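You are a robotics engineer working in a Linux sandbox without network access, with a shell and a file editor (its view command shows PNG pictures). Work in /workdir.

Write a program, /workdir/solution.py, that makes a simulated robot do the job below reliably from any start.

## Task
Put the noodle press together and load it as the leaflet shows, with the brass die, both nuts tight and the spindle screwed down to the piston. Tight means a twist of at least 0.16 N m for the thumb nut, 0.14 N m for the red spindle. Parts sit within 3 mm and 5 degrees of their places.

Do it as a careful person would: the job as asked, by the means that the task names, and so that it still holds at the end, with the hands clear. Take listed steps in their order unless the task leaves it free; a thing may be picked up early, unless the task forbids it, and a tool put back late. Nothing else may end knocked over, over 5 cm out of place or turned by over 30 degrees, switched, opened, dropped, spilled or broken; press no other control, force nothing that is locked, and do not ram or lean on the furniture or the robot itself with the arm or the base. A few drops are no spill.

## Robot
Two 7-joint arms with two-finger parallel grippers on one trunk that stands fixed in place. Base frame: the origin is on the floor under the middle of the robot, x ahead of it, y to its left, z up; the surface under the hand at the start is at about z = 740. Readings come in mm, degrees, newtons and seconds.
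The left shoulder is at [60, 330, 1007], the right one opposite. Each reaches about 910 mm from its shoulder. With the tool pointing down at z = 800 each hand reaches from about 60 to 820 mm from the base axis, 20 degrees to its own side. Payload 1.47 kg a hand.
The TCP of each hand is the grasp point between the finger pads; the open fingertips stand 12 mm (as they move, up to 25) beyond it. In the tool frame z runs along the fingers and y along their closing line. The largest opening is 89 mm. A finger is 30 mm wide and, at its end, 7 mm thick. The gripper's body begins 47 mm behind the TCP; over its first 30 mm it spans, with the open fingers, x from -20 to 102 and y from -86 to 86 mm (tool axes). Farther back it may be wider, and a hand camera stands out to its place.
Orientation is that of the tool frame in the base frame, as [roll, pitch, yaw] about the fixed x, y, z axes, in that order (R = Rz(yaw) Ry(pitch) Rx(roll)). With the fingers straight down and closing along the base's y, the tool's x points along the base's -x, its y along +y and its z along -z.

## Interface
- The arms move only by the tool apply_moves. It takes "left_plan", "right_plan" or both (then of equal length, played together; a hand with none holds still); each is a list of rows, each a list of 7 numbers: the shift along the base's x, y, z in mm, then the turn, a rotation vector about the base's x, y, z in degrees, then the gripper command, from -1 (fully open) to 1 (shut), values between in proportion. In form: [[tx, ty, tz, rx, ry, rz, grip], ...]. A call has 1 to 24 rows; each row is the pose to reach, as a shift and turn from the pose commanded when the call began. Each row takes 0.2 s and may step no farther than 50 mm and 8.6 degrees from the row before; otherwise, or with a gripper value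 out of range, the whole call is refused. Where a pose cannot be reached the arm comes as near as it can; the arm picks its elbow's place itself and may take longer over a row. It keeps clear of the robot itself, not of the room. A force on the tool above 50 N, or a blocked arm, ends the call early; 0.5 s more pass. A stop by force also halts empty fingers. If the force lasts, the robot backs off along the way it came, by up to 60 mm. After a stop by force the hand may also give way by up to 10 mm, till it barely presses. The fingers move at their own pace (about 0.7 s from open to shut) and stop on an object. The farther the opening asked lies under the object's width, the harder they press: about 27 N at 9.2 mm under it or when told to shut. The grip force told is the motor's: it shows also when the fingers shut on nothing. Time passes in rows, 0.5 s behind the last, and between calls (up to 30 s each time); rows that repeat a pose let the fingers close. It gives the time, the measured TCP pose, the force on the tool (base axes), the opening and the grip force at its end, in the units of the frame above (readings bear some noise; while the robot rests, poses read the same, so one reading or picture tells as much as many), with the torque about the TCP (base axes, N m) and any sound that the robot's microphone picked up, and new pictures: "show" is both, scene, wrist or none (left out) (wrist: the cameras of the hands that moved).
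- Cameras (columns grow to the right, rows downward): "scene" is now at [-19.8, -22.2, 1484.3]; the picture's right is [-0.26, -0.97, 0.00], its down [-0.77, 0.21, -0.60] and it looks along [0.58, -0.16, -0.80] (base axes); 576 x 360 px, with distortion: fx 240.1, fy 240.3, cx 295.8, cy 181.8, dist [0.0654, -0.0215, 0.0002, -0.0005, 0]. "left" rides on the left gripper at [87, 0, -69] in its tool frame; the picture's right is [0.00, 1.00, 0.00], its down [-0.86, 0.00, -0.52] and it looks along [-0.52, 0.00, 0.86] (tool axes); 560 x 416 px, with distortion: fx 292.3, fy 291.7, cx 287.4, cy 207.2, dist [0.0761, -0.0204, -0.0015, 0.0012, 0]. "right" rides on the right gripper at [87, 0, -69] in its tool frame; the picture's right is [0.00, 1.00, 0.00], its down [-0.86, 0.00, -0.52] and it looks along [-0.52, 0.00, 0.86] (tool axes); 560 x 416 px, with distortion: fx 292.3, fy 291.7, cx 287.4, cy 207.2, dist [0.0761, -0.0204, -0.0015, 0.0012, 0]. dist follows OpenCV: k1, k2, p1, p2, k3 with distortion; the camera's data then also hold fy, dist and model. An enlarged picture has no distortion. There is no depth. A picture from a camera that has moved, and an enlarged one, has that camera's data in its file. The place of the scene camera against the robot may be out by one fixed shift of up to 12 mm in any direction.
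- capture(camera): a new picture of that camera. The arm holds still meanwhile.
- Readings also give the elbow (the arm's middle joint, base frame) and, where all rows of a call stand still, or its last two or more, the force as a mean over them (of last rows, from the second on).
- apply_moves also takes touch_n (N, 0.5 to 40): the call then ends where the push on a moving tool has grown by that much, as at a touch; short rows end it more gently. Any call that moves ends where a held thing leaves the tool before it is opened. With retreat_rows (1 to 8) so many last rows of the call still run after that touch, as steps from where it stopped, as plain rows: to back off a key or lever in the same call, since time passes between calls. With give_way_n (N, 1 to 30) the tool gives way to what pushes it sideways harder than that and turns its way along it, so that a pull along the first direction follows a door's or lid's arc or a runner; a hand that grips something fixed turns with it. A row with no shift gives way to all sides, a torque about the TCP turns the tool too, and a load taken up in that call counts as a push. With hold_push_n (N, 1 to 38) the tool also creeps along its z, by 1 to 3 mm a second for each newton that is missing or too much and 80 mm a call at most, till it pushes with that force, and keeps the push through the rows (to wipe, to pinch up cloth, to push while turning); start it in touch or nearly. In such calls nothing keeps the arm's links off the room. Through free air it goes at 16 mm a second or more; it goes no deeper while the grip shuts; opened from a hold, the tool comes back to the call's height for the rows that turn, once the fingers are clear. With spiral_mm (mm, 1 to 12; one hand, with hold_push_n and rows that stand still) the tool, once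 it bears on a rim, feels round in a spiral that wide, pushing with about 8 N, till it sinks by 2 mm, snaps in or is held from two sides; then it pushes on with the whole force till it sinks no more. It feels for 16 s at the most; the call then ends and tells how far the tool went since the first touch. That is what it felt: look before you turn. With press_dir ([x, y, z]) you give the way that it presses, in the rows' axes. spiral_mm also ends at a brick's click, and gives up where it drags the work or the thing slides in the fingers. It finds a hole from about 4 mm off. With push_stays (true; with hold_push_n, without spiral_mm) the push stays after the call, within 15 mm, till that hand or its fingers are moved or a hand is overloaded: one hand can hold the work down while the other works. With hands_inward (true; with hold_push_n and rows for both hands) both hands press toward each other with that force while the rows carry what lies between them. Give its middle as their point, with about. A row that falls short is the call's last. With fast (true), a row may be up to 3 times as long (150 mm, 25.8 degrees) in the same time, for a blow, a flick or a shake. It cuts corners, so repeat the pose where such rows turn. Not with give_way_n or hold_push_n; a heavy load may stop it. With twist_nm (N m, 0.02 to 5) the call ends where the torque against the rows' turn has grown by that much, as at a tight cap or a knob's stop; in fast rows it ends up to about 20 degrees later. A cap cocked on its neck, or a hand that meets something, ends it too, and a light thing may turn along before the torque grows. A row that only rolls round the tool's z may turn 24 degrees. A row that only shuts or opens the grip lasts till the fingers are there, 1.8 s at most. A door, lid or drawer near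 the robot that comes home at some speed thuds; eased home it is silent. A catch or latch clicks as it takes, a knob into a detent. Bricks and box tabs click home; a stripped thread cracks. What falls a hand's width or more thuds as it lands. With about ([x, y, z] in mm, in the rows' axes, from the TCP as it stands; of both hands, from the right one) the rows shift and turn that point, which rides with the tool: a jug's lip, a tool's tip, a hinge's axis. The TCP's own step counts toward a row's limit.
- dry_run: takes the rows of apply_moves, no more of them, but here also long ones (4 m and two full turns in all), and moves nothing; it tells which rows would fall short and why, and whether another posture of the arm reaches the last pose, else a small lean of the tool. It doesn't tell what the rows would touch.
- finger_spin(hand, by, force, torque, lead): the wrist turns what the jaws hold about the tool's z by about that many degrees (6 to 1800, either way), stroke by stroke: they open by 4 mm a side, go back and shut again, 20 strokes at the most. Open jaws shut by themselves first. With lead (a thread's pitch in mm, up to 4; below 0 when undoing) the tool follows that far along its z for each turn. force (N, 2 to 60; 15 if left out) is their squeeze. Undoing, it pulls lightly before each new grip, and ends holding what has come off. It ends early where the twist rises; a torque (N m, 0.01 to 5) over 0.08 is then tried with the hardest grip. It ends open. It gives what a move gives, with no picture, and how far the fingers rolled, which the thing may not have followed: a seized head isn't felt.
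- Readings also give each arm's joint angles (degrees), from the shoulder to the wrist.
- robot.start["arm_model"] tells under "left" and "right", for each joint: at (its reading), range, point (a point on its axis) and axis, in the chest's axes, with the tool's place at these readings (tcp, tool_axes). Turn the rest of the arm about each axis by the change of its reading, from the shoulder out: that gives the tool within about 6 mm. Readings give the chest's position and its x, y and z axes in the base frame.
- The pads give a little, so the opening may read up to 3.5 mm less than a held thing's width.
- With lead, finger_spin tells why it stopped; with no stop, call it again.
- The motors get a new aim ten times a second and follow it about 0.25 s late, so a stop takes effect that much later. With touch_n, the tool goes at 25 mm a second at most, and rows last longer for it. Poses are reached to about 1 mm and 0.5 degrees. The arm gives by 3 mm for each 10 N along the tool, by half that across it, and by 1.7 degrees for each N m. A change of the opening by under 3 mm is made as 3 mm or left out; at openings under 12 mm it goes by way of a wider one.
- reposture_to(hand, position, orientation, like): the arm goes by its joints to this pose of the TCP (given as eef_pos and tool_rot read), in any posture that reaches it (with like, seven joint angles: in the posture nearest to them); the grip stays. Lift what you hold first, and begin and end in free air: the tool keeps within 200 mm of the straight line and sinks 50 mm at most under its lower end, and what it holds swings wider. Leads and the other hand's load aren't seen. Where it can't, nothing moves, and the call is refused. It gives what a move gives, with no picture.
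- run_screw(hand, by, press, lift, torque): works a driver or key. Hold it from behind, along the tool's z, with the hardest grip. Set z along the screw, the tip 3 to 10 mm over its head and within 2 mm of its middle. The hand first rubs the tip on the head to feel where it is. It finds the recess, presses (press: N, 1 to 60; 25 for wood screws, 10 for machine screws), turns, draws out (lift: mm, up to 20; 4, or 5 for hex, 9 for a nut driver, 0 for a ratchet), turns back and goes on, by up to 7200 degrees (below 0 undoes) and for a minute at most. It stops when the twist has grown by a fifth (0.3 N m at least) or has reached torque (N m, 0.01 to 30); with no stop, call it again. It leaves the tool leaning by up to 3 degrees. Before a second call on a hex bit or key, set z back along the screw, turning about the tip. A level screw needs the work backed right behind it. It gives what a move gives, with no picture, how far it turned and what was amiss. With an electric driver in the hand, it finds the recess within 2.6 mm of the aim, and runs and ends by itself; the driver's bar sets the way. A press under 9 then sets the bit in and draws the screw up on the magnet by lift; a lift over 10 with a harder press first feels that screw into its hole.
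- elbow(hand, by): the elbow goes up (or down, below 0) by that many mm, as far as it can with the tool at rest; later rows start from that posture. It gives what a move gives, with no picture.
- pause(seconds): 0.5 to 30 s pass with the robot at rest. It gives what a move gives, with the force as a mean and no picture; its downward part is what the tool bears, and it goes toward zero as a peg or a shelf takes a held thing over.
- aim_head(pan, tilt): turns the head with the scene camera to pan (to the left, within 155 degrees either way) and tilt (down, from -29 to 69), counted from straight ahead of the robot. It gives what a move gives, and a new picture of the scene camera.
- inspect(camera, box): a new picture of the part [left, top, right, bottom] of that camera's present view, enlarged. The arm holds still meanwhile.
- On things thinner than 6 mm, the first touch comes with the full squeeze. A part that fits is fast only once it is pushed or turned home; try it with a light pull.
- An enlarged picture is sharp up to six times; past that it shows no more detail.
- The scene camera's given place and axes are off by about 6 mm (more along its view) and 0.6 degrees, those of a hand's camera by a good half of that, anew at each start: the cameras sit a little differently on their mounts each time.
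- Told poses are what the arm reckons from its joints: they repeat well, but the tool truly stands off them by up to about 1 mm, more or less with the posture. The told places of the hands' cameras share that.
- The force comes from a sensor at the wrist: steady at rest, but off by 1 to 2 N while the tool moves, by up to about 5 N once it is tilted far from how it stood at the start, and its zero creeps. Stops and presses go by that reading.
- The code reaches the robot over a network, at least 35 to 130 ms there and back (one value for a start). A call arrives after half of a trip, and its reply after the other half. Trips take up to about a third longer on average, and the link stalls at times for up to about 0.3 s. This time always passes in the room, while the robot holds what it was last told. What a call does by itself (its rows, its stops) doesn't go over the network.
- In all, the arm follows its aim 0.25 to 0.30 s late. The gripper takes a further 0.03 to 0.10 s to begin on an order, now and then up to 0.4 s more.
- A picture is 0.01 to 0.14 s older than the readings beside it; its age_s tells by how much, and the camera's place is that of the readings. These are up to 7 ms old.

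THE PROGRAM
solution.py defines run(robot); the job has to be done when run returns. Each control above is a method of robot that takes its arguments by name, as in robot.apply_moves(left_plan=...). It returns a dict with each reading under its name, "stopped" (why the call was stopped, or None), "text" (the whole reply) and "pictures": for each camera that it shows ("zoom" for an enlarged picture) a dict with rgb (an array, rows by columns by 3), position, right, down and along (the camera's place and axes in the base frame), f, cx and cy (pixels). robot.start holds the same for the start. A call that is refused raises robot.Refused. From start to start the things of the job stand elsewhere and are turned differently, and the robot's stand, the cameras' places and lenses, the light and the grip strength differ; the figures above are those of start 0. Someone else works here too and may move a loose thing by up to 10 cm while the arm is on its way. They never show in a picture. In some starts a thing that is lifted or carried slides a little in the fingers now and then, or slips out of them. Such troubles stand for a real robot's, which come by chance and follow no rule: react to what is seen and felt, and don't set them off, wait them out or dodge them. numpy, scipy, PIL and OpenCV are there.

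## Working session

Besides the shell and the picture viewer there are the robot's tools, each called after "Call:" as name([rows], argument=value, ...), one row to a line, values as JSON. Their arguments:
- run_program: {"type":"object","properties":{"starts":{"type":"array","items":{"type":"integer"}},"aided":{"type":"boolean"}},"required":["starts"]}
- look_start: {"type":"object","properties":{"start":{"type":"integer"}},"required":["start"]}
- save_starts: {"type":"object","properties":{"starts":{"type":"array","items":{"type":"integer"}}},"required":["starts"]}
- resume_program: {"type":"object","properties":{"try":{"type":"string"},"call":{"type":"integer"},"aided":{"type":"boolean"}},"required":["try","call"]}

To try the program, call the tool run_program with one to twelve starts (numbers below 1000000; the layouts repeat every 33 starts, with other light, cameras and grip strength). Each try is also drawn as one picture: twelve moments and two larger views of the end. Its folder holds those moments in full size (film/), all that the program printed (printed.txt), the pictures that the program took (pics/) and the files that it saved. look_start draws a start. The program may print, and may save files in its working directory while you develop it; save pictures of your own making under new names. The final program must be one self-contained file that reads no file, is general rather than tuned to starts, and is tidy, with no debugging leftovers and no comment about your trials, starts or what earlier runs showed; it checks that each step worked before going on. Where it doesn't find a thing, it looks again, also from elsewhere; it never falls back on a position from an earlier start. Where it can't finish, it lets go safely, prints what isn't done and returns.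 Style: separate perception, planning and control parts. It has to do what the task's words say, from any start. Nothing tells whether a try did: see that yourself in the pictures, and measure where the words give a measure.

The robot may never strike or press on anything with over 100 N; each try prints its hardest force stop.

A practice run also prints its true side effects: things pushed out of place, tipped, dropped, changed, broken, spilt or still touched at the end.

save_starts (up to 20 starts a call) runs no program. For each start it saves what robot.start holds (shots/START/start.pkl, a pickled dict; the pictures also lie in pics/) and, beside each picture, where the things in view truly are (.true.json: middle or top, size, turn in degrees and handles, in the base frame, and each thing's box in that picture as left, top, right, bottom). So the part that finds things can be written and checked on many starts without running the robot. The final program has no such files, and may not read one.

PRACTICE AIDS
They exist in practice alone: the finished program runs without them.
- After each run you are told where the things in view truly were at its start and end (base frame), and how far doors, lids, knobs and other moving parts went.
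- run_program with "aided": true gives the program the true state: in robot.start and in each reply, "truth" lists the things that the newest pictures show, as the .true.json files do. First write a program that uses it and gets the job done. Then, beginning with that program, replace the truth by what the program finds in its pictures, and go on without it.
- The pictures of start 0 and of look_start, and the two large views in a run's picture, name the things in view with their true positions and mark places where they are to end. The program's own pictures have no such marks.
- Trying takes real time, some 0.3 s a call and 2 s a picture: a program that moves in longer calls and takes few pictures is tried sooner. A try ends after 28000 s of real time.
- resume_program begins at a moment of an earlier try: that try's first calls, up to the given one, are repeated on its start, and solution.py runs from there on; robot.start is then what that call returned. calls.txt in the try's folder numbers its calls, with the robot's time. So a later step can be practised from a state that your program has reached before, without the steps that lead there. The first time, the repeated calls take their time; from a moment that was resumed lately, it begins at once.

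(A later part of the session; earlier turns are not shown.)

```bash
cd /workdir; cat src/4_control.py
```

```text
# ======================================================================================
# Control
# ======================================================================================

ROWS_PER_CALL, LONGEST_ROW = 24, (49.0, 8.5)
GIVE = np.array([0.15, 0.15, 0.3])  # mm that the tool gives for each newton, in its own axes
TWIST_GIVE = 1.7  # degrees for each N m
DOUGH_SQUEEZE = 4.5  # mm under its width: enough to carry it, far from denting it


class Rig:
    """The robot with its latest readings."""

    def __init__(self, robot):
        self.robot, self.readings = robot, robot.start
        self.hands = {side: Hand(self, side) for side in SIDES}
        self.head, self.head_error = None, np.eye(4)

    def call(self, name, **arguments):
        try:
            reply = getattr(self.robot, name)(**arguments)
        except self.robot.Refused as refusal:
            raise Trouble(f"{name} was refused: {refusal}") from None
        if "left_eef_pos" in reply:
            self.readings = reply
        return reply

    def picture(self, camera, box, error):
        view = View.of(self.call("inspect", camera=camera, box=[int(round(edge)) for edge in box])["pictures"]["zoom"])
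        view.camera = view.camera @ error
        return view

    def size_of(self, camera):
        return np.array(np.shape(self.robot.start["pictures"][camera]["rgb"])[1::-1], float)

    def enlarged(self, camera, frame, error, points=None, margin=0.0):
        """A picture of a camera that stands at a frame, enlarged to some points and a margin in mm around them."""
        lens, size = self.robot.start["pictures"][camera], self.size_of(camera)
        if points is None:
            return self.picture(camera, (0, 0, *size), error)
        seen = carry(inverse(frame), points)
        depths = np.maximum(seen[:, 2:], 30.0)
        pixels = np.clip((lens["cx"], lens["cy"]) + lens["f"] * seen[:, :2] / depths, 0, size)
        span = np.ptp(pixels, axis=0) + 2 * (margin + 3) * lens["f"] / depths.min()
        half = size * np.clip((span / size).max(), 1 / 6, 1) / 2
        middle = np.clip((pixels.min(0) + pixels.max(0)) / 2, half, size - half)
        return self.picture(camera, np.append(middle - half, middle + half), error)

    def head_picture(self, points=None, margin=0.0):
        return self.enlarged("scene", self.head.camera @ self.head_error, self.head_error, points, margin)

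    def aim_head(self, pan=0, tilt=52):
        self.head = View.of(self.call("aim_head", pan=pan, tilt=tilt)["pictures"]["scene"])

    def head_close(self):
        """One sharp picture of the work area, joined from enlarged tiles."""
        (near, right), (far, left) = WORK_AREA
        corners = self.head.project([(near, left, TABLE_Z), (near, right, TABLE_Z), (far + 20, 0, TABLE_Z + 90),
                                     (near, 0, TABLE_Z)])
        columns, rows = self.size_of("scene")
        first, last, top, bottom = max(corners[0, 0], 0), min(corners[1, 0], columns), corners[2, 1], corners[3, 1]
        width = max((last - first + 12) / 3, (bottom - top + 6) / 2 * columns / rows)
        height = width * rows / columns
        return View.joined([self.picture("scene", (column, row, column + width, row + height), self.head_error)
                            for row in (top, bottom - height) for column in np.linspace(first, last - width, 3)])


class Hand:
    """One arm with its gripper and camera; load is what it holds, as a Thing in the tool frame."""

    def __init__(self, rig, side):
        self.rig, self.side = rig, side
        self.asked, self.load, self.free = FULL_OPENING, None, None
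        self.camera_error = np.eye(4)

    def _reading(self, name):
        return np.array(self.rig.readings[f"{self.side}_{name}"], float)

    @property
    def tool(self):
        return pose(self._reading("eef_pos"),
                    Rotation.from_euler("xyz", self._reading("tool_rot"), degrees=True).as_matrix())

    @property
    def opening(self):
        return float(self._reading("grip_width"))

    @property
    def joints(self):
        return self._reading("joint angles")

    @property
    def fingers(self):
        return fingers_at(self.tool, self.opening)

    @property
    def balls(self):
        return arm_balls(self.side, self.tool, self.opening, self.load)

    @property
    def held(self):
        """The load where it is now."""
        return Thing(self.load.shape, self.tool @ self.load.frame)

    def picture(self, points=None, margin=0.0):
        return self.rig.enlarged(self.side, self.tool @ CAMERA_AT @ self.camera_error, self.camera_error, points,
                                 margin)

    # --- motions ---

    def play(self, rows, **guards):
        """Plays rows of shift, turn and opening; tells whether a guard has ended them."""
        plan = [[*map(float, row[:6]), float(np.clip(1 - 2 * row[6] / FULL_OPENING, -1, 1))] for row in rows]
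        stop = self.rig.call("apply_moves", **{f"{self.side}_plan": plan}, **guards)["stopped"]
        if stop and "left the tool" in stop and self.load is not None:
            raise Trouble(f"the {self.load.shape.name} slipped in the {self.side} hand")
        if stop and not ("asked" in stop or "left the tool" in stop or "spiral_mm" in guards):
            raise Trouble(f"the {self.side} arm stopped: {stop}")
        return bool(stop)

    def follow(self, tools, rest=0, **guards):
        """Goes through tool poses, one per row, and rests at the last."""
        origin = self.tool
        tools = [each for leg in zip([origin, *tools], tools)
                 for each in stepped(*leg, *LONGEST_ROW)] + [tools[-1]] * rest
        for first in range(0, len(tools), ROWS_PER_CALL):
            part = tools[first:first + ROWS_PER_CALL]
            rows = [[*(tool[:3, 3] - origin[:3, 3]), *rotation_vector(tool[:3, :3] @ origin[:3, :3].T), self.asked]
                    for tool in part]
            if self.play(rows, **guards):
                return True
            origin = part[-1]
        return False

    def straight(self, tool, step=20.0, rest=0, **guards):
        """Goes straight to a pose nearby."""
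        return self.follow(stepped(self.tool, tool, step, 4.0), rest, **guards)

    def travel(self, route):
        """Follows a planned route; where the wrist swings far, it goes in stages, so that the arm keeps its posture."""
        tools = poses_along(self.side, route, 42.0 if self.load is None else 32.0, 7.5, eased=True)
        twists = Postures(self.side, tools).joints[:, 4]
        stages = np.abs(np.diff(twists, prepend=twists[0])).cumsum() // 45
        way_back = [self.tool]
        for stage in np.unique(stages):
            end = tools[stages == stage][-1]
            posture = Postures(self.side, end)
            self.follow(tools[stages == stage], rest=1)
            way_back[:0] = tools[stages == stage][::-1]
            if self.misses(end, 6.0, 3.0) or np.abs(self.joints - posture.readings).max() > 18:
                self.reposture(end)
                if self.misses(end, 6.0, 3.0) or length(self._reading("elbow") - posture.elbow) > 90:
                    self.straight(way_back[1])
                    self.follow(way_back[1:], rest=1)
                    raise Trouble(f"the {self.side} arm doesn't get to its aim in a good posture")

    def misses(self, tool, shift, angle):
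        miss = inverse(tool) @ self.tool
        return length(miss[:3, 3]) > shift or length(rotation_vector(miss[:3, :3])) > angle

    def reposture(self, tool):
        """Brings the arm into the posture that the plans count on, if need be with the elbow raised first."""
        posture = Postures(self.side, tool)
        aim = {"hand": self.side, "position": tool[:3, 3].tolist(), "like": posture.readings.tolist(),
               "orientation": Rotation.from_matrix(tool[:3, :3]).as_euler("xyz", degrees=True).tolist()}
        with contextlib.suppress(Trouble):
            try:
                self.rig.call("reposture_to", **aim)
            except Trouble:
                trace("reposture refused")
                self.rig.call("elbow", hand=self.side,
                              by=float(np.clip(posture.elbow[2] - self._reading("elbow")[2], 20, 200)))
                self.rig.call("reposture_to", **aim)

    def set_opening(self, opening):
        self.asked = opening
        self.play([[0, 0, 0, 0, 0, 0, opening]] * 2)

    def rest(self):
        self.set_opening(self.asked)

    def is_holding(self):
        forces = []
        for _ in range(4):
            self.rest()
            forces.append(self._reading("gripper_force"))
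        return self.opening > 3.5 and np.mean(forces) > 0.7

    def close_on(self, shape, tool, width):
        """Comes along the tool's axis to a pose and grips a thing of some width there."""
        self.straight(backed(tool, HOVER - 15))
        if self.straight(tool, 5, touch_n=5.0) and self.misses(tool, 3, 3):
            self.straight(backed(tool, HOVER))
            raise Trouble(f"the fingers met something on their way to the {shape.name}")
        self.straight(tool)
        self.tare()
        self.set_opening(width - DOUGH_SQUEEZE if shape is DOUGH else 0.0)
        trace("closed", shape.name, self.opening, self._reading("gripper_force"), "push", self.push)
        if abs(self.opening - width) > (8.0 if shape is DOUGH else 6.0):
            self.set_opening(roomy_opening(width))
            self.straight(backed(tool, HOVER))
            raise Trouble(f"the fingers didn't close on the {shape.name}")

    def let_go(self):
        """Opens the fingers, if they grip, and draws back along the tool's axis."""
        soft, self.load = self.load is not None and self.load.shape is DOUGH, None
        if self.asked < self.opening - 1 or soft:
            self.set_opening(roomy_opening(self.opening + 6 * soft))
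        self.straight(plan_retreat(self.side, self.tool), 15, rest=1)

    # --- feeling ---

    def tare(self):
        """Takes the present force and torque as those of a free tool."""
        self.rest()
        self.free = np.array([self._reading("ft_force"), self._reading("torque")]) @ self.tool[:3, :3]

    @property
    def push(self):
        return self._reading("ft_force") - self.tool[:3, :3] @ self.free[0]

    @property
    def twist(self):
        return self._reading("torque") - self.tool[:3, :3] @ self.free[1]

    def give_way(self, down_force, sideways=1.0):
        """Shifts and turns the tool so that it presses down with a force, and is relieved of what pushes it aside."""
        axes = self.tool[:3, :3]
        shift = axes @ (GIVE * (axes.T @ (self.push * (sideways, sideways, 1) - down_force * Z)))
        self.play([[*shift, 0, 0, sideways * TWIST_GIVE * self.twist[2], self.asked]] * 2)

    def feel_down(self, seat_height, narrows=(), beyond=3.5):
        """Sinks until the load touches something, at most so far beyond its seat.

        It goes slowly at the narrows, which are given as heights above the seat.
        """
        here, heights = self.tool, [self.tool[2, 3] - seat_height]
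        while heights[-1] > -beyond:
            step = 1.5 if any(-3 < heights[-1] - narrow < 8 for narrow in (0, *narrows)) else 4.5
            heights.append(max(heights[-1] - step, -beyond))
        return self.follow([shifted(here, Z * (height - heights[0])) for height in heights[1:] or heights], touch_n=3.0)

    def ease_down(self, seat_height, hardest):
        """Presses the load on while giving way to the side; tells whether it has come loose or home."""
        heights = [self.tool[2, 3]]
        while len(heights) < 25:
            left = heights[-1] - seat_height
            wanted = min(max(self.push[2], 0) + np.clip(left / GIVE[2], 3.5, 6.0), hardest(left))
            self.give_way(wanted, 1.6)
            heights.append(self.tool[2, 3])
            trace("   ease", round(heights[-1] - seat_height, 1), self.push, self.twist)
            if heights[-1] < seat_height + 0.6 or (heights[0] - heights[-1] > 2 and self.push[2] < 2):
                return True
            if len(heights) > 4 and heights[-4] - heights[-1] < 0.25 and self.push[2] > wanted - 2.5:
                break
        return False

    def spiral_in(self):
        """Feels round for the hole under the load."""
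        trace("   spiral from", self.tool[2, 3])
        self.play([[0, 0, 0, 0, 0, 0, self.asked]] * 2, hold_push_n=9.0, press_dir=[0, 0, -1], spiral_mm=3.5)
        trace("   spiral to", self.tool[2, 3])
        self.give_way(0.5)

    def lower(self, seat_height, narrows, snug=0.0):
        """Lowers the load until it bears on its seat or sticks.

        Over the last, snug stretch it gets a firm push, but none past its seat: springing back, it would lift what it
        sits in.
        """
        gentle = 2.0 if self.load.shape is DOUGH else 10.0
        for _ in range(8):
            self.feel_down(seat_height, narrows, 0.0 if snug else 3.5)
            left = self.tool[2, 3] - seat_height
            trace("lower left", round(left, 2))
            if left <= 0.8:
                return
            loose = self.ease_down(seat_height, lambda height: 36.0 if height < snug else gentle)
            self.give_way(0.5)
            if not loose or self.tool[2, 3] < seat_height + 1.5:
                return

    def dip(self, depth):
        """Sinks by a depth while giving way to the side; tells whether the load then hangs free."""
        bottom = shifted(self.tool, Z * -depth)
        self.straight(bottom, 1.5, touch_n=3.0)
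        self.rest()
        for _ in range(7):
            trace("   dip", self.tool[2, 3] - bottom[2, 3], self.push, self.twist)
            if self.tool[2, 3] < bottom[2, 3] + 1.5:
                return self.push[2] < (1.0 if length(self.twist[:2]) > 0.08 else 3.0)
            self.give_way(min(max(self.push[2], 0) + 6.0, 10.0), 1.6)
        return False

    def draw_out(self, height):
        """Sets a caught load level again and lifts the tool to a height; tells whether the load has come free."""
        for _ in range(5):
            self.give_way(0.0)
            held = self.held
            if 1.5 < lean(held.frame) < 12:
                level = turned_about(self.tool, held.centre, swing(held.frame[:3, 2], Z))
                sinking = (held.skin - carry(level, self.load.skin))[:, 2].max()
                self.straight(shifted(level, Z * sinking), 2, touch_n=12.0)
            if not self.straight(shifted(self.tool, Z * max(height - self.tool[2, 3], 0)), 5, touch_n=12.0):
                return True
        return False

    def drag(self, tool, shift, push):
        """Sets the shut fingertips on a thing, and draws it along the table under a push."""
        self.set_opening(0.0)
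        self.straight(shifted(tool, Z * 10))
        self.feel_down(tool[2, 3] - 4, (4,))
        trace("drag from", self.tool[:3, 3], "planned", tool[:3, 3], self._reading("ft_force"), self.tool[:3, 2])
        end = self.tool[:3, 3] + shift
        for _ in range(3):
            left = (end - self.tool[:3, 3]) * (1, 1, 0)
            if length(left) > 4:
                self.straight(shifted(self.tool, left), 6, rest=2, hold_push_n=push, press_dir=[0, 0, -1])
                trace("drag to", self.tool[:3, 3], self._reading("ft_force"))
        show(self.picture(), [], "dragged")
        self.straight(shifted(self.tool, Z * LIFT), 10, rest=1)
        self.set_opening(roomy_opening(0))

    # --- screwing ---

    def twist_about(self, centre):
        """The torque with which the load resists a clockwise turn about an upright axis."""
        return self.twist[2] + np.cross(self.tool[:3, 3] - centre, self.push)[2] / 1000

    def turn_down(self, centre, angle, pitch, **guards):
        """Turns clockwise about an upright axis and follows a thread; gives the angle turned."""
        start = self.tool
        tools = [shifted(turned_about(start, centre, Z * -part), Z * -pitch * part / 360)
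                 for part in np.linspace(0, angle, 1 + math.ceil(angle / 8))[1:]]
        self.follow(tools, rest=0 if guards else 1, **guards)
        return (-rotation_vector(self.tool[:3, :3] @ start[:3, :3].T)[2] + 90) % 360 - 90

    def start_thread(self, centre, angle, thread):
        """Gives a load on its thread a first turn under a light push, and tries with a light pull that it holds."""
        for part in np.diff(np.linspace(0, angle, 1 + math.ceil(angle / 45))):
            self.give_way(4.0)
            self.turn_down(centre, part, thread.pitch, twist_nm=thread.torque)
            trace("   first turn", round(part), self.tool[2, 3], self.push, self.twist_about(centre))
        self.give_way(0.0)
        start = self.tool[2, 3]
        for _ in range(12):
            self.straight(shifted(self.tool, Z * 1.7), rest=1)
            trace("   pull", self.tool[2, 3], self.push)
            if self.push[2] < -3.0 or self.tool[2, 3] > start + 5:
                break
        if self.push[2] >= -3.0:
            raise Trouble(f"the {self.load.shape.name} doesn't catch its thread")
        self.give_way(0.0)

    def stroke(self, centre, angle, thread, creeps=0):
        """One stroke on a thread, until it is tight or the fingers slip; gives the angle turned and the highest torque.

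        It creeps from degree to degree where the torque rises, and for so many steps at its beginning.
        """
        turned = torque = peak = 0.0
        while turned < angle + (12 if torque > 0.3 * thread.torque else -4):
            if creeps > 0 or torque > 0.25 * thread.torque:
                creep = 2.0 if torque < 0.65 * thread.torque else 1.0
                self.turn_down(centre, creep, thread.pitch)
                turned, creeps = turned + creep, creeps - 1
            else:
                turned += max(self.turn_down(centre, angle - turned, thread.pitch, twist_nm=0.6 * thread.torque), 1.0)
                self.rest()
                creeps = 1
            torque = self.twist_about(centre)
            peak = max(peak, torque)
            trace("   stroke" if creeps == 1 else "   creep", round(turned), "z", self.tool[2, 3], self.push, "twist", torque)
            if peak >= thread.torque or peak > max(thread.enough, torque / 0.7):
                break
        return turned, peak

    def screw(self, thing, seat_height, angle, thread):
        """Screws a gripped thing down stroke by stroke, to about a height, until it is tight; gives the torque reached.

        Where the fingers slip before the thread's full torque, it takes three strokes in a row that reach enough.
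        """
        start, centre, sunk, peaks = self.tool, thing.centre, 0.0, []
        wide, travel = roomy_opening(self.opening), thing.frame[2, 3] - seat_height
        while sunk < travel + 4.0:
            before = self.tool
            self.give_way(1.5)
            start = shifted(start, (self.tool - before)[:3, 3] * (1, 1, 0))
            turned, peak = self.stroke(centre, angle, thread, 4 if peaks else 0)
            peaks = peaks + [peak] if peak > thread.enough else []
            sunk += thread.pitch * turned / 360
            thing.frame[2, 3] = seat_height + max(travel - sunk, 0)
            lever = np.eye(3) - rotation(Z * -turned)
            centre += lever.T @ self.push * GIVE[0] / (lever[0] @ lever[0] + 0.5)
            self.give_way(0.0)
            self.set_opening(wide)
            if peak >= thread.torque or len(peaks) == 3:
                return max(peaks)
            grip = shifted(start, Z * -min(sunk, travel))
            self.follow([turned_about(grip, centre, Z * -part)
                         for part in np.linspace(turned, 0, 1 + math.ceil(turned / 8))[1:]], rest=1)
            self.tare()
            self.set_opening(0.0)
        raise Trouble(f"the {thing.shape.name} turns without coming tight")
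```

```bash
cd /workdir; grep -n -i "dough" src/1_geometry.py src/2_perception.py; sed -n '/^class Shape/,/^class Thing/p' src/1_geometry.py | head -150
```

```text
src/1_geometry.py:339:def model_dough(squash=1.0):
src/1_geometry.py:340:    """The dough; a grip narrows it along y."""
src/1_geometry.py:346:    return Shape("dough", [lambda p: solid(p / (1, squash, 1))], edges, [(0, 19.7, 3, 50, 1.0)], spots, "cream",
src/1_geometry.py:400:    return Shape("dough board", [lathed([(0, 0), (38, 0), (38, 5), (0, 5)])], [ring(38, 5)], (),
src/1_geometry.py:436:STAND, DISH, CRADLE, BARREL, DOUGH = model_stand(), model_dish(), model_cradle(), model_barrel(), model_dough()
src/2_perception.py:412:    if shape is DOUGH or any(other.shape is BOARD and other.distance(guess.skin).min() < 3 for other in others):
src/2_perception.py:506:ON_TABLE = [STAND, DISH, CRADLE, DIE, STEEL_DIE, BARREL, DOUGH, PISTON, BAR, NUT, NUT, SPINDLE, REST, BOARD]
class Shape:
    """A rigid thing in its own frame: z is up and its foot is at z = 0 when it stands as in the press.

    edges: its sharp edges; shafts: (x, radius, low, high, weight) of upright cylinders, which show an outline;
    spots: points on its faces that show its colour; period: the turn about z after which it looks the same;
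    tilts: the turns about its x axis with which it may rest on the table, the usual one first;
    squash: the factor by which its shafts are narrowed along y.
    """

    def __init__(self, name, solids, edges, shafts=(), spots=(), colour=None, period=0, tilts=(0,), squash=1.0):
        self.name, self.solids, self.shafts, self.colour = name, solids, shafts, colour
        self.period, self.tilts, self.squash = period, tilts, squash
        self.edges = np.vstack(edges)
        self.spots = np.vstack(spots)
        hoops = [patch(circle(radius, (x, 0), 12), z) for x, radius, low, high, _ in shafts
                 for z in np.linspace(low, high, 2 + int((high - low) / 12))]
        self.skin = np.vstack([self.edges[::2, :3]] + hoops)
        self.height = self.skin[:, 2].max()
        self.middle = np.array([0.0, 0.0, self.height / 2])
        self.radius = np.linalg.norm(self.skin - self.middle, axis=1).max()
        self._contours = {}

    def resting(self, tilt, yaw=0.0, place=(0.0, 0.0), roll=0.0, floor=TABLE_Z):
        """Its frame when it rests on a level floor with its middle over a place."""
        frame = pose(axes=rotation(Z * yaw) @ rotation(X * tilt) @ rotation(Z * roll))
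        height = floor - (carry(frame, self.skin)[:, 2].min() if tilt else 0.0)
        return shifted(frame, np.append(np.subtract(place, carry(frame, self.middle)[:2]), height))

    def yaws(self, tilt, step):
        """The turns about the vertical in which it looks different."""
        span = 360 if tilt % 180 else self.period
        return np.linspace(0, span, max(1, round(span / step)), endpoint=False)

    def distance(self, points):
        return np.min([solid(points) for solid in self.solids], axis=0)

    def contour(self, eye):
        """All edges and outlines for an eye at this place, hidden ones included."""
        rows = [self.edges]
        for x, radius, low, high, weight in self.shafts:
            heights = np.arange(low + 1.0, high - 0.5, 2.5)
            towards = (eye[0] - x, eye[1] / self.squash)
            spread = math.acos(min(1.0, radius / max(length(towards), 1e-6)))
            for side in (-spread, spread):
                angle = math.atan2(towards[1], towards[0]) + side
                rows.append([(x + radius * math.cos(angle), self.squash * radius * math.sin(angle), z, 0, 0, 1, weight)
                             for z in heights])
        return np.vstack(rows)

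    def seen_from(self, direction):
        """The visible contour and colour spots for a far eye, kept per direction."""
        key = tuple(np.round(unit(direction) * 5))
        if key not in self._contours:
            eye = self.middle + 8 * max(self.radius, 100) * unit(key)
            contour = self.contour(eye)
            self._contours[key] = (contour[in_sight(contour[:, :3], eye, self.distance)],
                                   self.spots[in_sight(self.spots, eye, self.distance)])
        return self._contours[key]


def in_sight(points, eye, distance):
    """Which points an eye sees past the solids of a distance function."""
    rays = unit(eye - points)
    far = np.minimum(np.linalg.norm(eye - points, axis=1) - 20.0, 320.0)
    run, free = np.full(len(points), 0.8), np.ones(len(points), bool)
    live = np.arange(len(points))
    for count in range(60):
        gap = distance(points[live] + rays[live] * run[live, None])
        free[live[gap < -0.45]] = False
        run[live] += np.maximum(gap, 0.7 + 0.04 * count)
        live = live[free[live] & (run[live] < far[live])]
        if not len(live):
            break
    return free


class Thing:
```

```bash
cd /workdir; cat runs/043_start106/printed.txt; ls runs/043_start106; cat dev/h2.py; cat dev/h3.py; cat dev/x1.py
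```

```text
setback: the fingers didn't close on the dish
setback: the dish lies differently than seen before
setback: the dough slipped in the left hand
setback: the dough slipped in the left hand
setback: the dough slipped in the left hand
setback: the dough slipped in the left hand
setback: the dough slipped in the left hand
setback: the dough isn't seen in the left hand
setback: the piston slipped in the left hand
the thumb nut is tight at 0.29 N m
the thumb nut is tight at 0.33 N m
the spindle is tight at 0.40 N m
the press is put together and loaded
calls.txt
film
film.png
pics
printed.txt
solution.py
"""fallen nut round the built press: which plan exists"""
exec(open('/workdir/dev/sim.py').read().split("if __name__")[0])
def built(seed,n):
    job=Sim(Fake()); job.scene=layout(seed); job.press=job.scene.of(STAND)
    for st in STEPS[:n]:
        t=job.loose(st.shape)[0]; t.frame=job.seat_of(st); job.press.append(t)
    return job
def fallen(k):
    r=np.random.default_rng(k); job=built(k%20,8); t=job.loose(NUT)[0]; sc=job.scene
    while True:
        tilt=r.choice([180,180,90]); f=NUT.resting(tilt,r.uniform(0,360),r.uniform((300,-560),(860,560))); n=Thing(NUT,f)
        if min(o.distance(n.skin).min() for o in sc.things if o is not t)>1 and sc.on_table(n.skin,5): t.frame=f; return job,t,tilt
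if __name__=='__main__':
  for k in range(int(sys.argv[1]),int(sys.argv[2])):
    job,t,tilt=fallen(k); LOG.clear(); at=carry(inverse(job.stand.frame),t.centre)[:2].round(); c=t.centre[:2].round()
    far=min(length(t.centre-s) for s in SHOULDERS.values()); alone=cost_to_take(Scene(job.scene.table,[x for x in job.scene.things if x not in job.press]),t,**CARE[-1])
    try: job.fetch(STEPS[8]); res='ok'
    except Trouble as e: res='FAIL %s'%e
    _p(k,tilt,c,at,'far %.0f alone %.1f'%(far,alone),res[:40],'drag' if any('drags' in l for l in LOG) else '',flush=True)
"""confirm(): scores with the part present, and with it absent (pictures taken before it was put)"""
exec(open('/workdir/dev/load.py').read())
import glob
R=[]
runs=sorted(glob.glob('/workdir/runs/04[0-2]_start*')+glob.glob('/workdir/runs/038_start*'))[int(sys.argv[1])::2]
for run in runs:
    for f in sorted(glob.glob(run+'/v*placed.pkl')):
        d=pickle.load(open(f,'rb')); v=View(cv2.imdecode(d['png'],1),*d['cam'])
        T=[Thing(SHAPES[n],F) for n,F in d['things']]; press=[T[i] for i in d['press']]; th=T[d['pending']]
        side=min(SIDES,key=lambda s:length(d['tools'][s][0][:3,3]-v.eye)); fing=fingers_at(*d['tools'][side])
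        job=Job.__new__(Job); job.press=press+[th]; k=len(press)
        cases=[(1,th,press)]+([(0,Thing(STEPS[k].shape,job.seat_of(STEPS[k])),job.press)] if k<len(STEPS) else [])
        for there,t,P in cases:
            if not v.holds(v.project(t.skin)).mean()>0.7: continue
            h=hider(P,fing); s=best_fit([v],t.shape,[t.frame],(2,2,2.5,2,2,10 if t.shape is SPINDLE else 1),h); m=s.centre-t.centre
            R.append(dict(f=f,there=there,name=t.shape.name,score=s.score,miss=np.abs(m).max(),lean=lean(s.frame),colour=colour_match(v,s),least=least_outline(v,s,h),frame=s.frame,press=[(p.shape.name,p.frame) for p in P],side=side))
pickle.dump(R,open('/tmp/h3_%s.pkl'%sys.argv[1],'wb'))
_run=run
def run(robot):
    t0=time.time()
    try: _run(robot)
    except Exception: print(traceback.format_exc()[-700:])
    print('real %.0f cpu %.0f'%(time.time()-t0,time.process_time()))
```

```bash
cd /workdir; sed -n 335,350p src/1_geometry.py; sed -n '/^class Thing/,/^def /p' src/1_geometry.py | head -50; sed -n 250,566p src/2_perception.py
```

```text
    spots = [patch(circle(22.8, count=12), z) for z in (0, 70)]
    return Shape("barrel", [tube(21.6, 24, 0, 70)], edges, [(0, 24, 0, 70, 0.4)], spots, "steel", tilts=(0, 90))


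def model_dough(squash=1.0):
    """The dough; a grip narrows it along y."""
    profile = [(0, 0), (17.5, 0), (19.4, 2.5), (19.4, 50.5), (17.5, 53), (0, 53)]
    solid = lathed(profile)
    edges = [loop(circle(radius) * (1, squash), z, weight)
             for radius, z, weight in ((19.3, 2.0, 1.5), (18.8, 51.8, 1.0))]
    spots = [patch(circle(10, count=6), z) for z in (0, 53)] + [patch(circle(19.5, count=8), z) for z in (18, 38)]
    return Shape("dough", [lambda p: solid(p / (1, squash, 1))], edges, [(0, 19.7, 3, 50, 1.0)], spots, "cream",
                 tilts=(0, 90), squash=squash)


def model_piston():
class Thing:
    """A shape at a pose."""

    def __init__(self, shape, frame, score=0.0):
        self.shape, self.frame, self.score = shape, frame, score

    @property
    def centre(self):
        return carry(self.frame, self.shape.middle)

    @property
    def skin(self):
        return carry(self.frame, self.shape.skin)

    @property
    def lies_on_table(self):
        return self.skin[:, 2].min() < TABLE_Z + 8.0

    def distance(self, points):
        return self.shape.distance((points - self.frame[:3, 3]) @ self.frame[:3, :3])


def move_together(things, frame):
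    for angle in range(-90, 91, 6):
        frame = turned_about(held.frame, carry(tool, Z * 12.0), axes[:, 1] * angle)
        shifts = all_shifts[Thing(shape, frame).distance(pads[0] - all_shifts[:, None]).min(1) < 4.0]
        if len(shifts):
            eye = carry(inverse(shifted(frame, 10 * axes[:, 2])), view.eye)
            contour = thinned(shape.contour(eye), 150)
            contour = contour[in_sight(contour[:, :3], eye, shape.distance)]
            facing = np.linalg.norm(np.cross(contour[:, 3:6], unit(contour[:, :3] - eye)), axis=1)
            pixels, ahead = (view.project(carry(frame, contour[:, :3] + way * contour[:, 3:6]) + shifts[:, None])
                             for way in (0, 0.5))
            scores = (dot(sample(field, pixels), doubled(unit(ahead - pixels))) * view.holds(pixels)
                      * np.minimum(2 * facing, 1)).mean(1)
            guesses.append((scores.max(), shifted(frame, shifts[scores.argmax()])))
    return [frame for _, frame in sorted(guesses, key=lambda guess: -guess[0])[:count]]


def fit_held(view, held, tool, opening, hidden_by):
    """Refines the pose of a thing between the pads; it stays near the one known unless another fits clearly better."""
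    spread = (2.5, 1.5, 3, 4, 5, 4) if held.shape in (DISH, SPINDLE) else (2.5, 0.8, 3, 1.2, 4, 1.2)
    near, far = (best_fit([view], held.shape, frames, spread, hidden_by, tool[:3, :3], reach=9.0)
                 for frames in ([held.frame], slid_guesses(view, held, tool, opening, 2)))
    return far if far.score > near.score + 0.1 else near


def calibrate(views, guesses, stand_spread, error_spread, hiders=None):
    """The error of a camera's told pose, and the stand's pose, from views of the stand and guesses of its frame."""
    def error_of(numbers):
        return pose(numbers[3:6], rotation(numbers[6:]))

    def from_guess(guess):
        def frame_of(numbers):
            return shifted(guess @ turn(Z * numbers[2]), (numbers[0], numbers[1], 0))
        numbers, support = fit_edges([(view, STAND, hidden_by)
                                      for view, hidden_by in zip(views, hiders or [None] * len(views))],
                                     lambda n: [inverse(view.camera @ error_of(n)) @ frame_of(n) for view in views],
                                     (*stand_spread, *error_spread), 16.0, 0.25, 120)
        return error_of(numbers), Thing(STAND, frame_of(numbers), support)
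    return max(map(from_guess, guesses), key=lambda result: result[1].score)


def hider(things, fingers=None):
    """For any thing, the distance function of all else that may stand before it."""
    def before(target):
        solids = [thing.distance for thing in things if thing is not target
                  and length((thing.centre - target.centre)[:2]) < thing.shape.radius + target.shape.radius + 90]
        solids += [fingers] if fingers else []
        return (lambda points: np.min([solid(points) for solid in solids], axis=0)) if solids else None
    return before


# --- searching the table ---------------------------------------------------------------------

# Middle and spread of each colour's hues.
COLOURS = {
    "teak": ((0.0, 0.0, 0.0), (0.09, 0.12, 0.7)),
    "grey": ((-0.35, 0.36, 0.07), (0.08, 0.10, 0.35)),
    "cream": ((-0.32, 0.31, 0.75), (0.09, 0.12, 0.40)),
    "paper": ((-0.32, 0.33, 0.9), (0.09, 0.12, 0.35)),
    "wood": ((0.08, -0.11, 0.15), (0.07, 0.09, 0.35)),
    "pine": ((-0.16, 0.02, 0.5), (0.07, 0.12, 0.40)),
    "brass": ((-0.03, -0.62, -0.2), (0.16, 0.28, 0.60)),
    "steel": ((-0.28, 0.30, 0.2), (0.11, 0.14, 0.55)),
    "black": ((-0.34, 0.42, -0.55), (0.11, 0.13, 0.30)),
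    "red": ((0.82, 0.18, -0.55), (0.28, 0.22, 0.70)),
}


def likeness(hues, colour):
    middle, spread = np.float32(COLOURS[colour])
    return np.exp(-0.5 * (((hues - middle) / spread) ** 2).sum(-1))


def colour_match(view, thing):
    """How well the faces of a thing that are in sight show its colour, from 0 to 1."""
    spots = thing.shape.seen_from(carry(inverse(thing.frame), view.eye) - thing.shape.middle)[1]
    pixels = view.project(carry(thing.frame, spots))
    pixels = pixels[view.holds(pixels)]
    return float(likeness(sample(view.hues(), pixels), thing.shape.colour).mean()) if len(pixels) else 0.0


class Scan:
    """Slides a shape over a rectangle of the table and scores its contour and colour at each place and turn."""

    PATCH = 240.0

    def __init__(self, view, shape, low, high):
        self.view, self.shape = view, shape
        self.cell = cell = float(np.clip(shape.radius / 22, 2.0, 10.0))
        span = np.subtract(high, low)
        self.patches = np.ceil(span / self.PATCH).astype(int)
        self.side = np.ceil(span / self.patches / cell).astype(int)
        self.margin = int(shape.radius / cell) + 3
        self.origin = np.subtract(low, self.margin * cell)
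        pixel = length(np.append(np.add(low, high) / 2, TABLE_Z) - view.eye) / view.f
        blur = max(0.6 * cell / pixel, 0.5)
        self.field = np.dstack([view.edge_field(blur),
                                cv2.GaussianBlur(likeness(view.hues(), shape.colour), (0, 0), blur)])
        self.levels = {}

    def _level(self, level):
        """Edge directions (as doubled angles) and colour on a level plane, cut into all windows of a patch's size."""
        if level not in self.levels:
            view, cell = self.view, self.cell
            plane = np.array([[cell, 0, self.origin[0]], [0, cell, self.origin[1]], [0, 0, TABLE_Z + level * cell],
                              [0, 0, 1]])
            lens = np.array([[view.f, 0, view.centre[0]], [0, view.f, view.centre[1]], [0, 0, 1]])
            size = self.patches * self.side + 2 * self.margin
            flat = cv2.warpPerspective(self.field, lens @ inverse(view.camera)[:3] @ plane, tuple(size),
                                       flags=cv2.INTER_LINEAR | cv2.WARP_INVERSE_MAP)
            self.levels[level] = sliding_window_view(np.ascontiguousarray(flat.transpose(2, 1, 0)), tuple(self.side),
                                                     (1, 2))
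        return self.levels[level]

    def _scores(self, frame, corner, centre):
        """The scores over the patch at a corner cell, for the shape at a frame over the patch's centre."""
        contour, spots = self.shape.seen_from(carry(inverse(frame), self.view.eye) - self.shape.middle)
        contour = thinned(contour, 48)
        points = carry(frame, np.vstack([contour[:, :3], spots]))
        along = unit(self.view.project(carry(frame, contour[:, :3] + contour[:, 3:6])) - self.view.project(points[:48]))
        weights = np.zeros((len(points), 3), np.float32)
        weights[:48, :2] = doubled(along) / 48
        weights[48:, 2] = 0.6 / max(len(spots), 1)
        levels = np.round((points[:, 2] - TABLE_Z) / self.cell).astype(int)
        flat = self.view.on_plane(self.view.project(points), (TABLE_Z + levels * self.cell)[:, None])
        cells = np.clip(np.round((flat[:, :2] - centre) / self.cell).astype(int), -self.margin, self.margin) + corner
        scores = np.zeros(self.side, np.float32)
        for level in np.unique(levels):
            mine = levels == level
            scores += np.tensordot(weights[mine].T, self._level(level)[:, cells[mine, 0], cells[mine, 1]], 2)
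        return scores

    def candidates(self, tilt, count, yaws=None, floor=TABLE_Z):
        """The best places and turns for the shape resting at a tilt."""
        shape = self.shape
        yaws = shape.yaws(tilt, math.degrees(1.7 * self.cell / shape.radius)) if yaws is None else yaws
        turns = list(itertools.product(yaws, (0, 20, 40) if shape is SPINDLE and tilt % 180 else (0,)))
        best = np.zeros(self.patches * self.side, np.float32)
        best_turn = np.zeros(best.shape, int)
        for index in itertools.product(*map(range, self.patches)):
            first = np.multiply(index, self.side)
            area = tuple(slice(a, a + n) for a, n in zip(first, self.side))
            centre = self.origin + (first + self.margin + self.side / 2) * self.cell
            if carry(inverse(self.view.camera), np.append(centre, TABLE_Z))[2] > 20:
                scores = np.array([self._scores(shape.resting(tilt, yaw, centre, roll, floor), first + self.margin,
                                                centre) for yaw, roll in turns])
                best[area], best_turn[area] = scores.max(0), scores.argmax(0)
        found = []
        for _ in range(count):
            cell = np.array(np.unravel_index(best.argmax(), best.shape))
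            place, (yaw, roll) = self.origin + (cell + self.margin) * self.cell, turns[best_turn[tuple(cell)]]
            found.append(Thing(shape, shape.resting(tilt, yaw, place, roll, floor), float(best.max())))
            cv2.circle(best, tuple(map(int, cell[::-1])), int(0.6 * shape.radius / self.cell), 0, -1)
        return found


def refine(view, guess, others, fingers=None, slack=0.7):
    """Fits a thing that rests on the table or leans on the board; slack is the doubt in the table's height."""
    shape, hidden_by = guess.shape, hider(others, fingers)
    if shape is SPINDLE:
        return best_fit([view], shape, [guess.frame], (4, 4, slack + 0.5, 1.5, 1.5, 4), hidden_by)
    yaw = 4.0 if shape.period or 10 < lean(guess.frame) < 170 else 0.0
    flat = fit_thing([view], guess, (4, 4, slack, 0, 0, yaw), hidden_by)
    if shape is DOUGH or any(other.shape is BOARD and other.distance(guess.skin).min() < 3 for other in others):
        leaning = fit_thing([view], guess, (4, 4, 3, 6, 6, yaw), hidden_by)
        return leaning if leaning.score > flat.score + 0.05 else flat
    return flat


def least_outline(view, thing, hidden_by):
    """The share of a thing's contour that lies on edges, in the direction for which that share is least."""
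    edges = EdgeSearch(view, thing.shape, inverse(view.camera) @ thing.frame, 2.0, hidden_by(thing))
    if len(edges.points) < 12:
        return 0.0
    matches = (edges.strength
               * np.exp(-0.5 * (edges.offsets / np.maximum(0.5, 0.7 * edges.pixel)[:, None]) ** 2)).max(1)
    weights = edges.weights * (circle(1.0, count=24) @ edges.across.T) ** 4
    return float((weights @ matches / (weights.sum(1) + 1.0)).min())


def is_mistaken(view, thing):
    """Whether colours show that a brass die is the steel one, or that an upturned cross bar has its collar up."""
    if thing.shape is BAR and lean(thing.frame) > 150:
        rings = np.array([patch(circle(10, (x, 0), 12), 0) for x in (0, -30, 30)])
        collar, *beside = np.median(sample(view.hues(), view.project(carry(thing.frame, rings)))[..., 1], axis=1)
        return np.mean(beside) - collar > 0.08
    if thing.shape is DIE:
        return colour_match(view, Thing(STEEL_DIE, thing.frame)) > 0.2 + 2 * colour_match(view, thing)
    return False


class Sighting(Thing):
    """A thing that a search has found; rank orders rivals, and trust is low where it may be a chance likeness."""

    SURE, LIKELY, FAINT = 0.56, 0.46, 0.3

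    def __init__(self, view, guess, others, fingers, slack):
        fitted = refine(view, guess, others, fingers, slack)
        super().__init__(fitted.shape, fitted.frame, fitted.score)
        self.colour = colour_match(view, self)
        self.rank = guess.score + self.score + 0.12 * (abs(lean(guess.frame) - self.shape.tilts[0]) < 1)
        self.trust = (self.score + least_outline(view, self, hider(others, fingers))) / 2

    @property
    def is_plain(self):
        """Whether one picture is proof enough: outline and colour agree, and it lies on the bare table."""
        return self.trust >= self.SURE and self.colour > 0.15 and self.lies_on_table

    def fits_into(self, scene):
        """Whether there is room for it; a trusted one may have nudged its neighbours or overhang the table."""
        return (scene.on_table(self.centre[None]) and (self.trust >= self.SURE or scene.on_table(self.skin, -12.0))
                and not clashes(self, scene.things, 14.0 if self.trust >= self.LIKELY else 3.0))


def clashes(thing, others, overlap=3.0):
    """Whether a thing would take up the room of another."""
    return any(min(other.distance(thing.skin).min(), thing.distance(other.skin).min()) < -overlap
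               or length(other.centre - thing.centre) < 15
               for other in others if BOARD not in (other.shape, thing.shape) or other.shape is thing.shape)


def around(point, reach):
    return np.subtract(point[:2], reach), np.add(point[:2], reach)


def search(view, shape, area, scene, tilts=None, count=3, fingers=None, slack=0.7, least=0.33, floor=TABLE_Z):
    """The things of a shape that a picture shows in a rectangle of the table, the likeliest first."""
    def is_possible(guess):
        return (guess.score > 0.45 and all(other.distance(guess.centre) > -1 for other in scene.things)
                and all(in_sight(guess.centre[None], view.eye, screen.distance)[0] for screen in scene.of(LEAFLET)))
    scan = Scan(view, shape, *area)
    guesses = [guess for tilt in tilts or shape.tilts[:1]
               for guess in itertools.islice(filter(is_possible, scan.candidates(tilt, 5 * count, floor=floor)), count)]
    sightings = [Sighting(view, guess, scene.things, fingers, slack) for guess in guesses]
    return sorted((each for each in sightings if each.score > least and not is_mistaken(view, each)
                   and each.fits_into(scene)), key=lambda each: -each.rank - each.trust)


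def find_table(view):
    """The table top by its long edges; its right end is where the colour of the wood ends."""
    table = Scan(view, TABLE, (450, -480), (920, 240)).candidates(0, 1, np.arange(-27, 27.1, 1.5))[0]
    shifts = np.arange(-800, 800, 10.0)
    pixels = view.project(carry(table.frame,
                                [[(x, TABLE_END + shift, 0) for x in range(-300, 301, 40)] for shift in shifts]))
    wood = (likeness(sample(view.hues(), pixels), TABLE.colour) * view.holds(pixels)).mean(1)
    table.frame = table.frame @ pose(Y * shifts[np.cumsum(wood - 0.3).argmin()])
    return fit_thing([view], table, (15, 15, 4, 0, 0, 2), reach=30.0, fine=4.0)


def find_room(view):
    """The table with its walls and the leaflet, in a wide picture of the head camera."""
    table = find_table(view)
    leaflets = Scan(view, LEAFLET, (520, -400), (1000, 800)).candidates(0, 3, np.arange(-40, 40.1, 3))
    leaflets = [each for each in leaflets if each.score > 0.85 and carry(inverse(table.frame), each.centre)[1] < 740]
    return table, [fit_thing([view], each, (15, 15, 4, 0, 0, 3), reach=30.0, fine=4.0) for each in leaflets[:1]]


ON_TABLE = [STAND, DISH, CRADLE, DIE, STEEL_DIE, BARREL, DOUGH, PISTON, BAR, NUT, NUT, SPINDLE, REST, BOARD]
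WORK_AREA = (220.0, -700.0), (960.0, 720.0)


def find_missing(view, scene):
    """The things on the table that the scene doesn't hold yet; of two that claim one place, the surer gets it."""
    missing = collections.Counter(ON_TABLE) - collections.Counter(thing.shape for thing in scene.things)
    claims = [thing for shape, count in missing.items()
              for thing in search(view, shape, WORK_AREA, scene, count=count + 2, slack=1)]
    found = []
    for thing in sorted(claims, key=lambda thing: -thing.rank):
        clear = thing.rank + thing.colour > 1.7 and thing.colour > 0.15
        if clear and missing[thing.shape] and not clashes(thing, found):
            missing[thing.shape] -= 1
            found.append(thing)
            trace("   found", thing.shape.name, thing.centre, round(lean(thing.frame)), thing.score, thing.rank, thing.colour)
    return found


DECKS = {STAND: 28.0, CRADLE: 16.0}  # the heights of broad tops on which a small fallen part may stay


def search_about(view, thing, scene, fingers, slack=0.7):
    """The likeliest sighting of a thing about where it is thought to rest, however it may lie, or None."""
    floor = TABLE_Z if thing.lies_on_table else thing.skin[:, 2].min()
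    found = search(view, thing.shape, around(thing.centre, 22), scene, thing.shape.tilts, 1, fingers, slack,
                   floor=floor)
    return found[0] if found else None


def suspects(view, shape, area, scene, fingers):
    """Sightings in a rectangle, on the table or on what stands there, that deserve a closer look."""
    found = search(view, shape, area, scene, shape.tilts, 3, fingers, 1.0, 0.25)
    for deck in scene.things:
        low, high = np.maximum(deck.skin.min(0)[:2], area[0]), np.minimum(deck.skin.max(0)[:2], area[1])
        if deck.shape in DECKS and shape.radius < 60 and (high - low).min() > 20:
            floor = deck.frame[2, 3] + DECKS[deck.shape]
            found += [each for each in search(view, shape, (low, high), scene, shape.tilts, 2, fingers, 1.0,
                                              floor=floor) if deck.distance(np.append(each.centre[:2], floor)) < 4]
    distinct = []
    for each in sorted(found, key=lambda each: -each.rank - each.trust):
        if all(length(other.centre - each.centre) > 20 for other in distinct):
            distinct.append(each)
    return distinct


def spot(view, shape, area, scene, enlarge, fingers):
    """The most trusted sighting of a shape in a rectangle, or None; enlarge takes a closer picture of some points."""
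    best = None
    for suspect in suspects(view, shape, area, scene, fingers)[:3]:
        if best is None or best.trust < Sighting.SURE:
            close = enlarge(suspect.skin, 25)
            seen = search_about(close, suspect, scene, fingers, 1.5)
            trace("   suspect", suspect.centre, suspect.trust, suspect.rank, seen and (round(lean(seen.frame)), round(seen.trust, 2), round(seen.rank, 2), round(seen.colour, 2)))
            show(close, [seen] if seen else [], "suspect")
            best = most_trusted(best, seen)
    return best


def most_trusted(*sightings):
    return max(filter(None, sightings), key=lambda each: each.trust, default=None)
```

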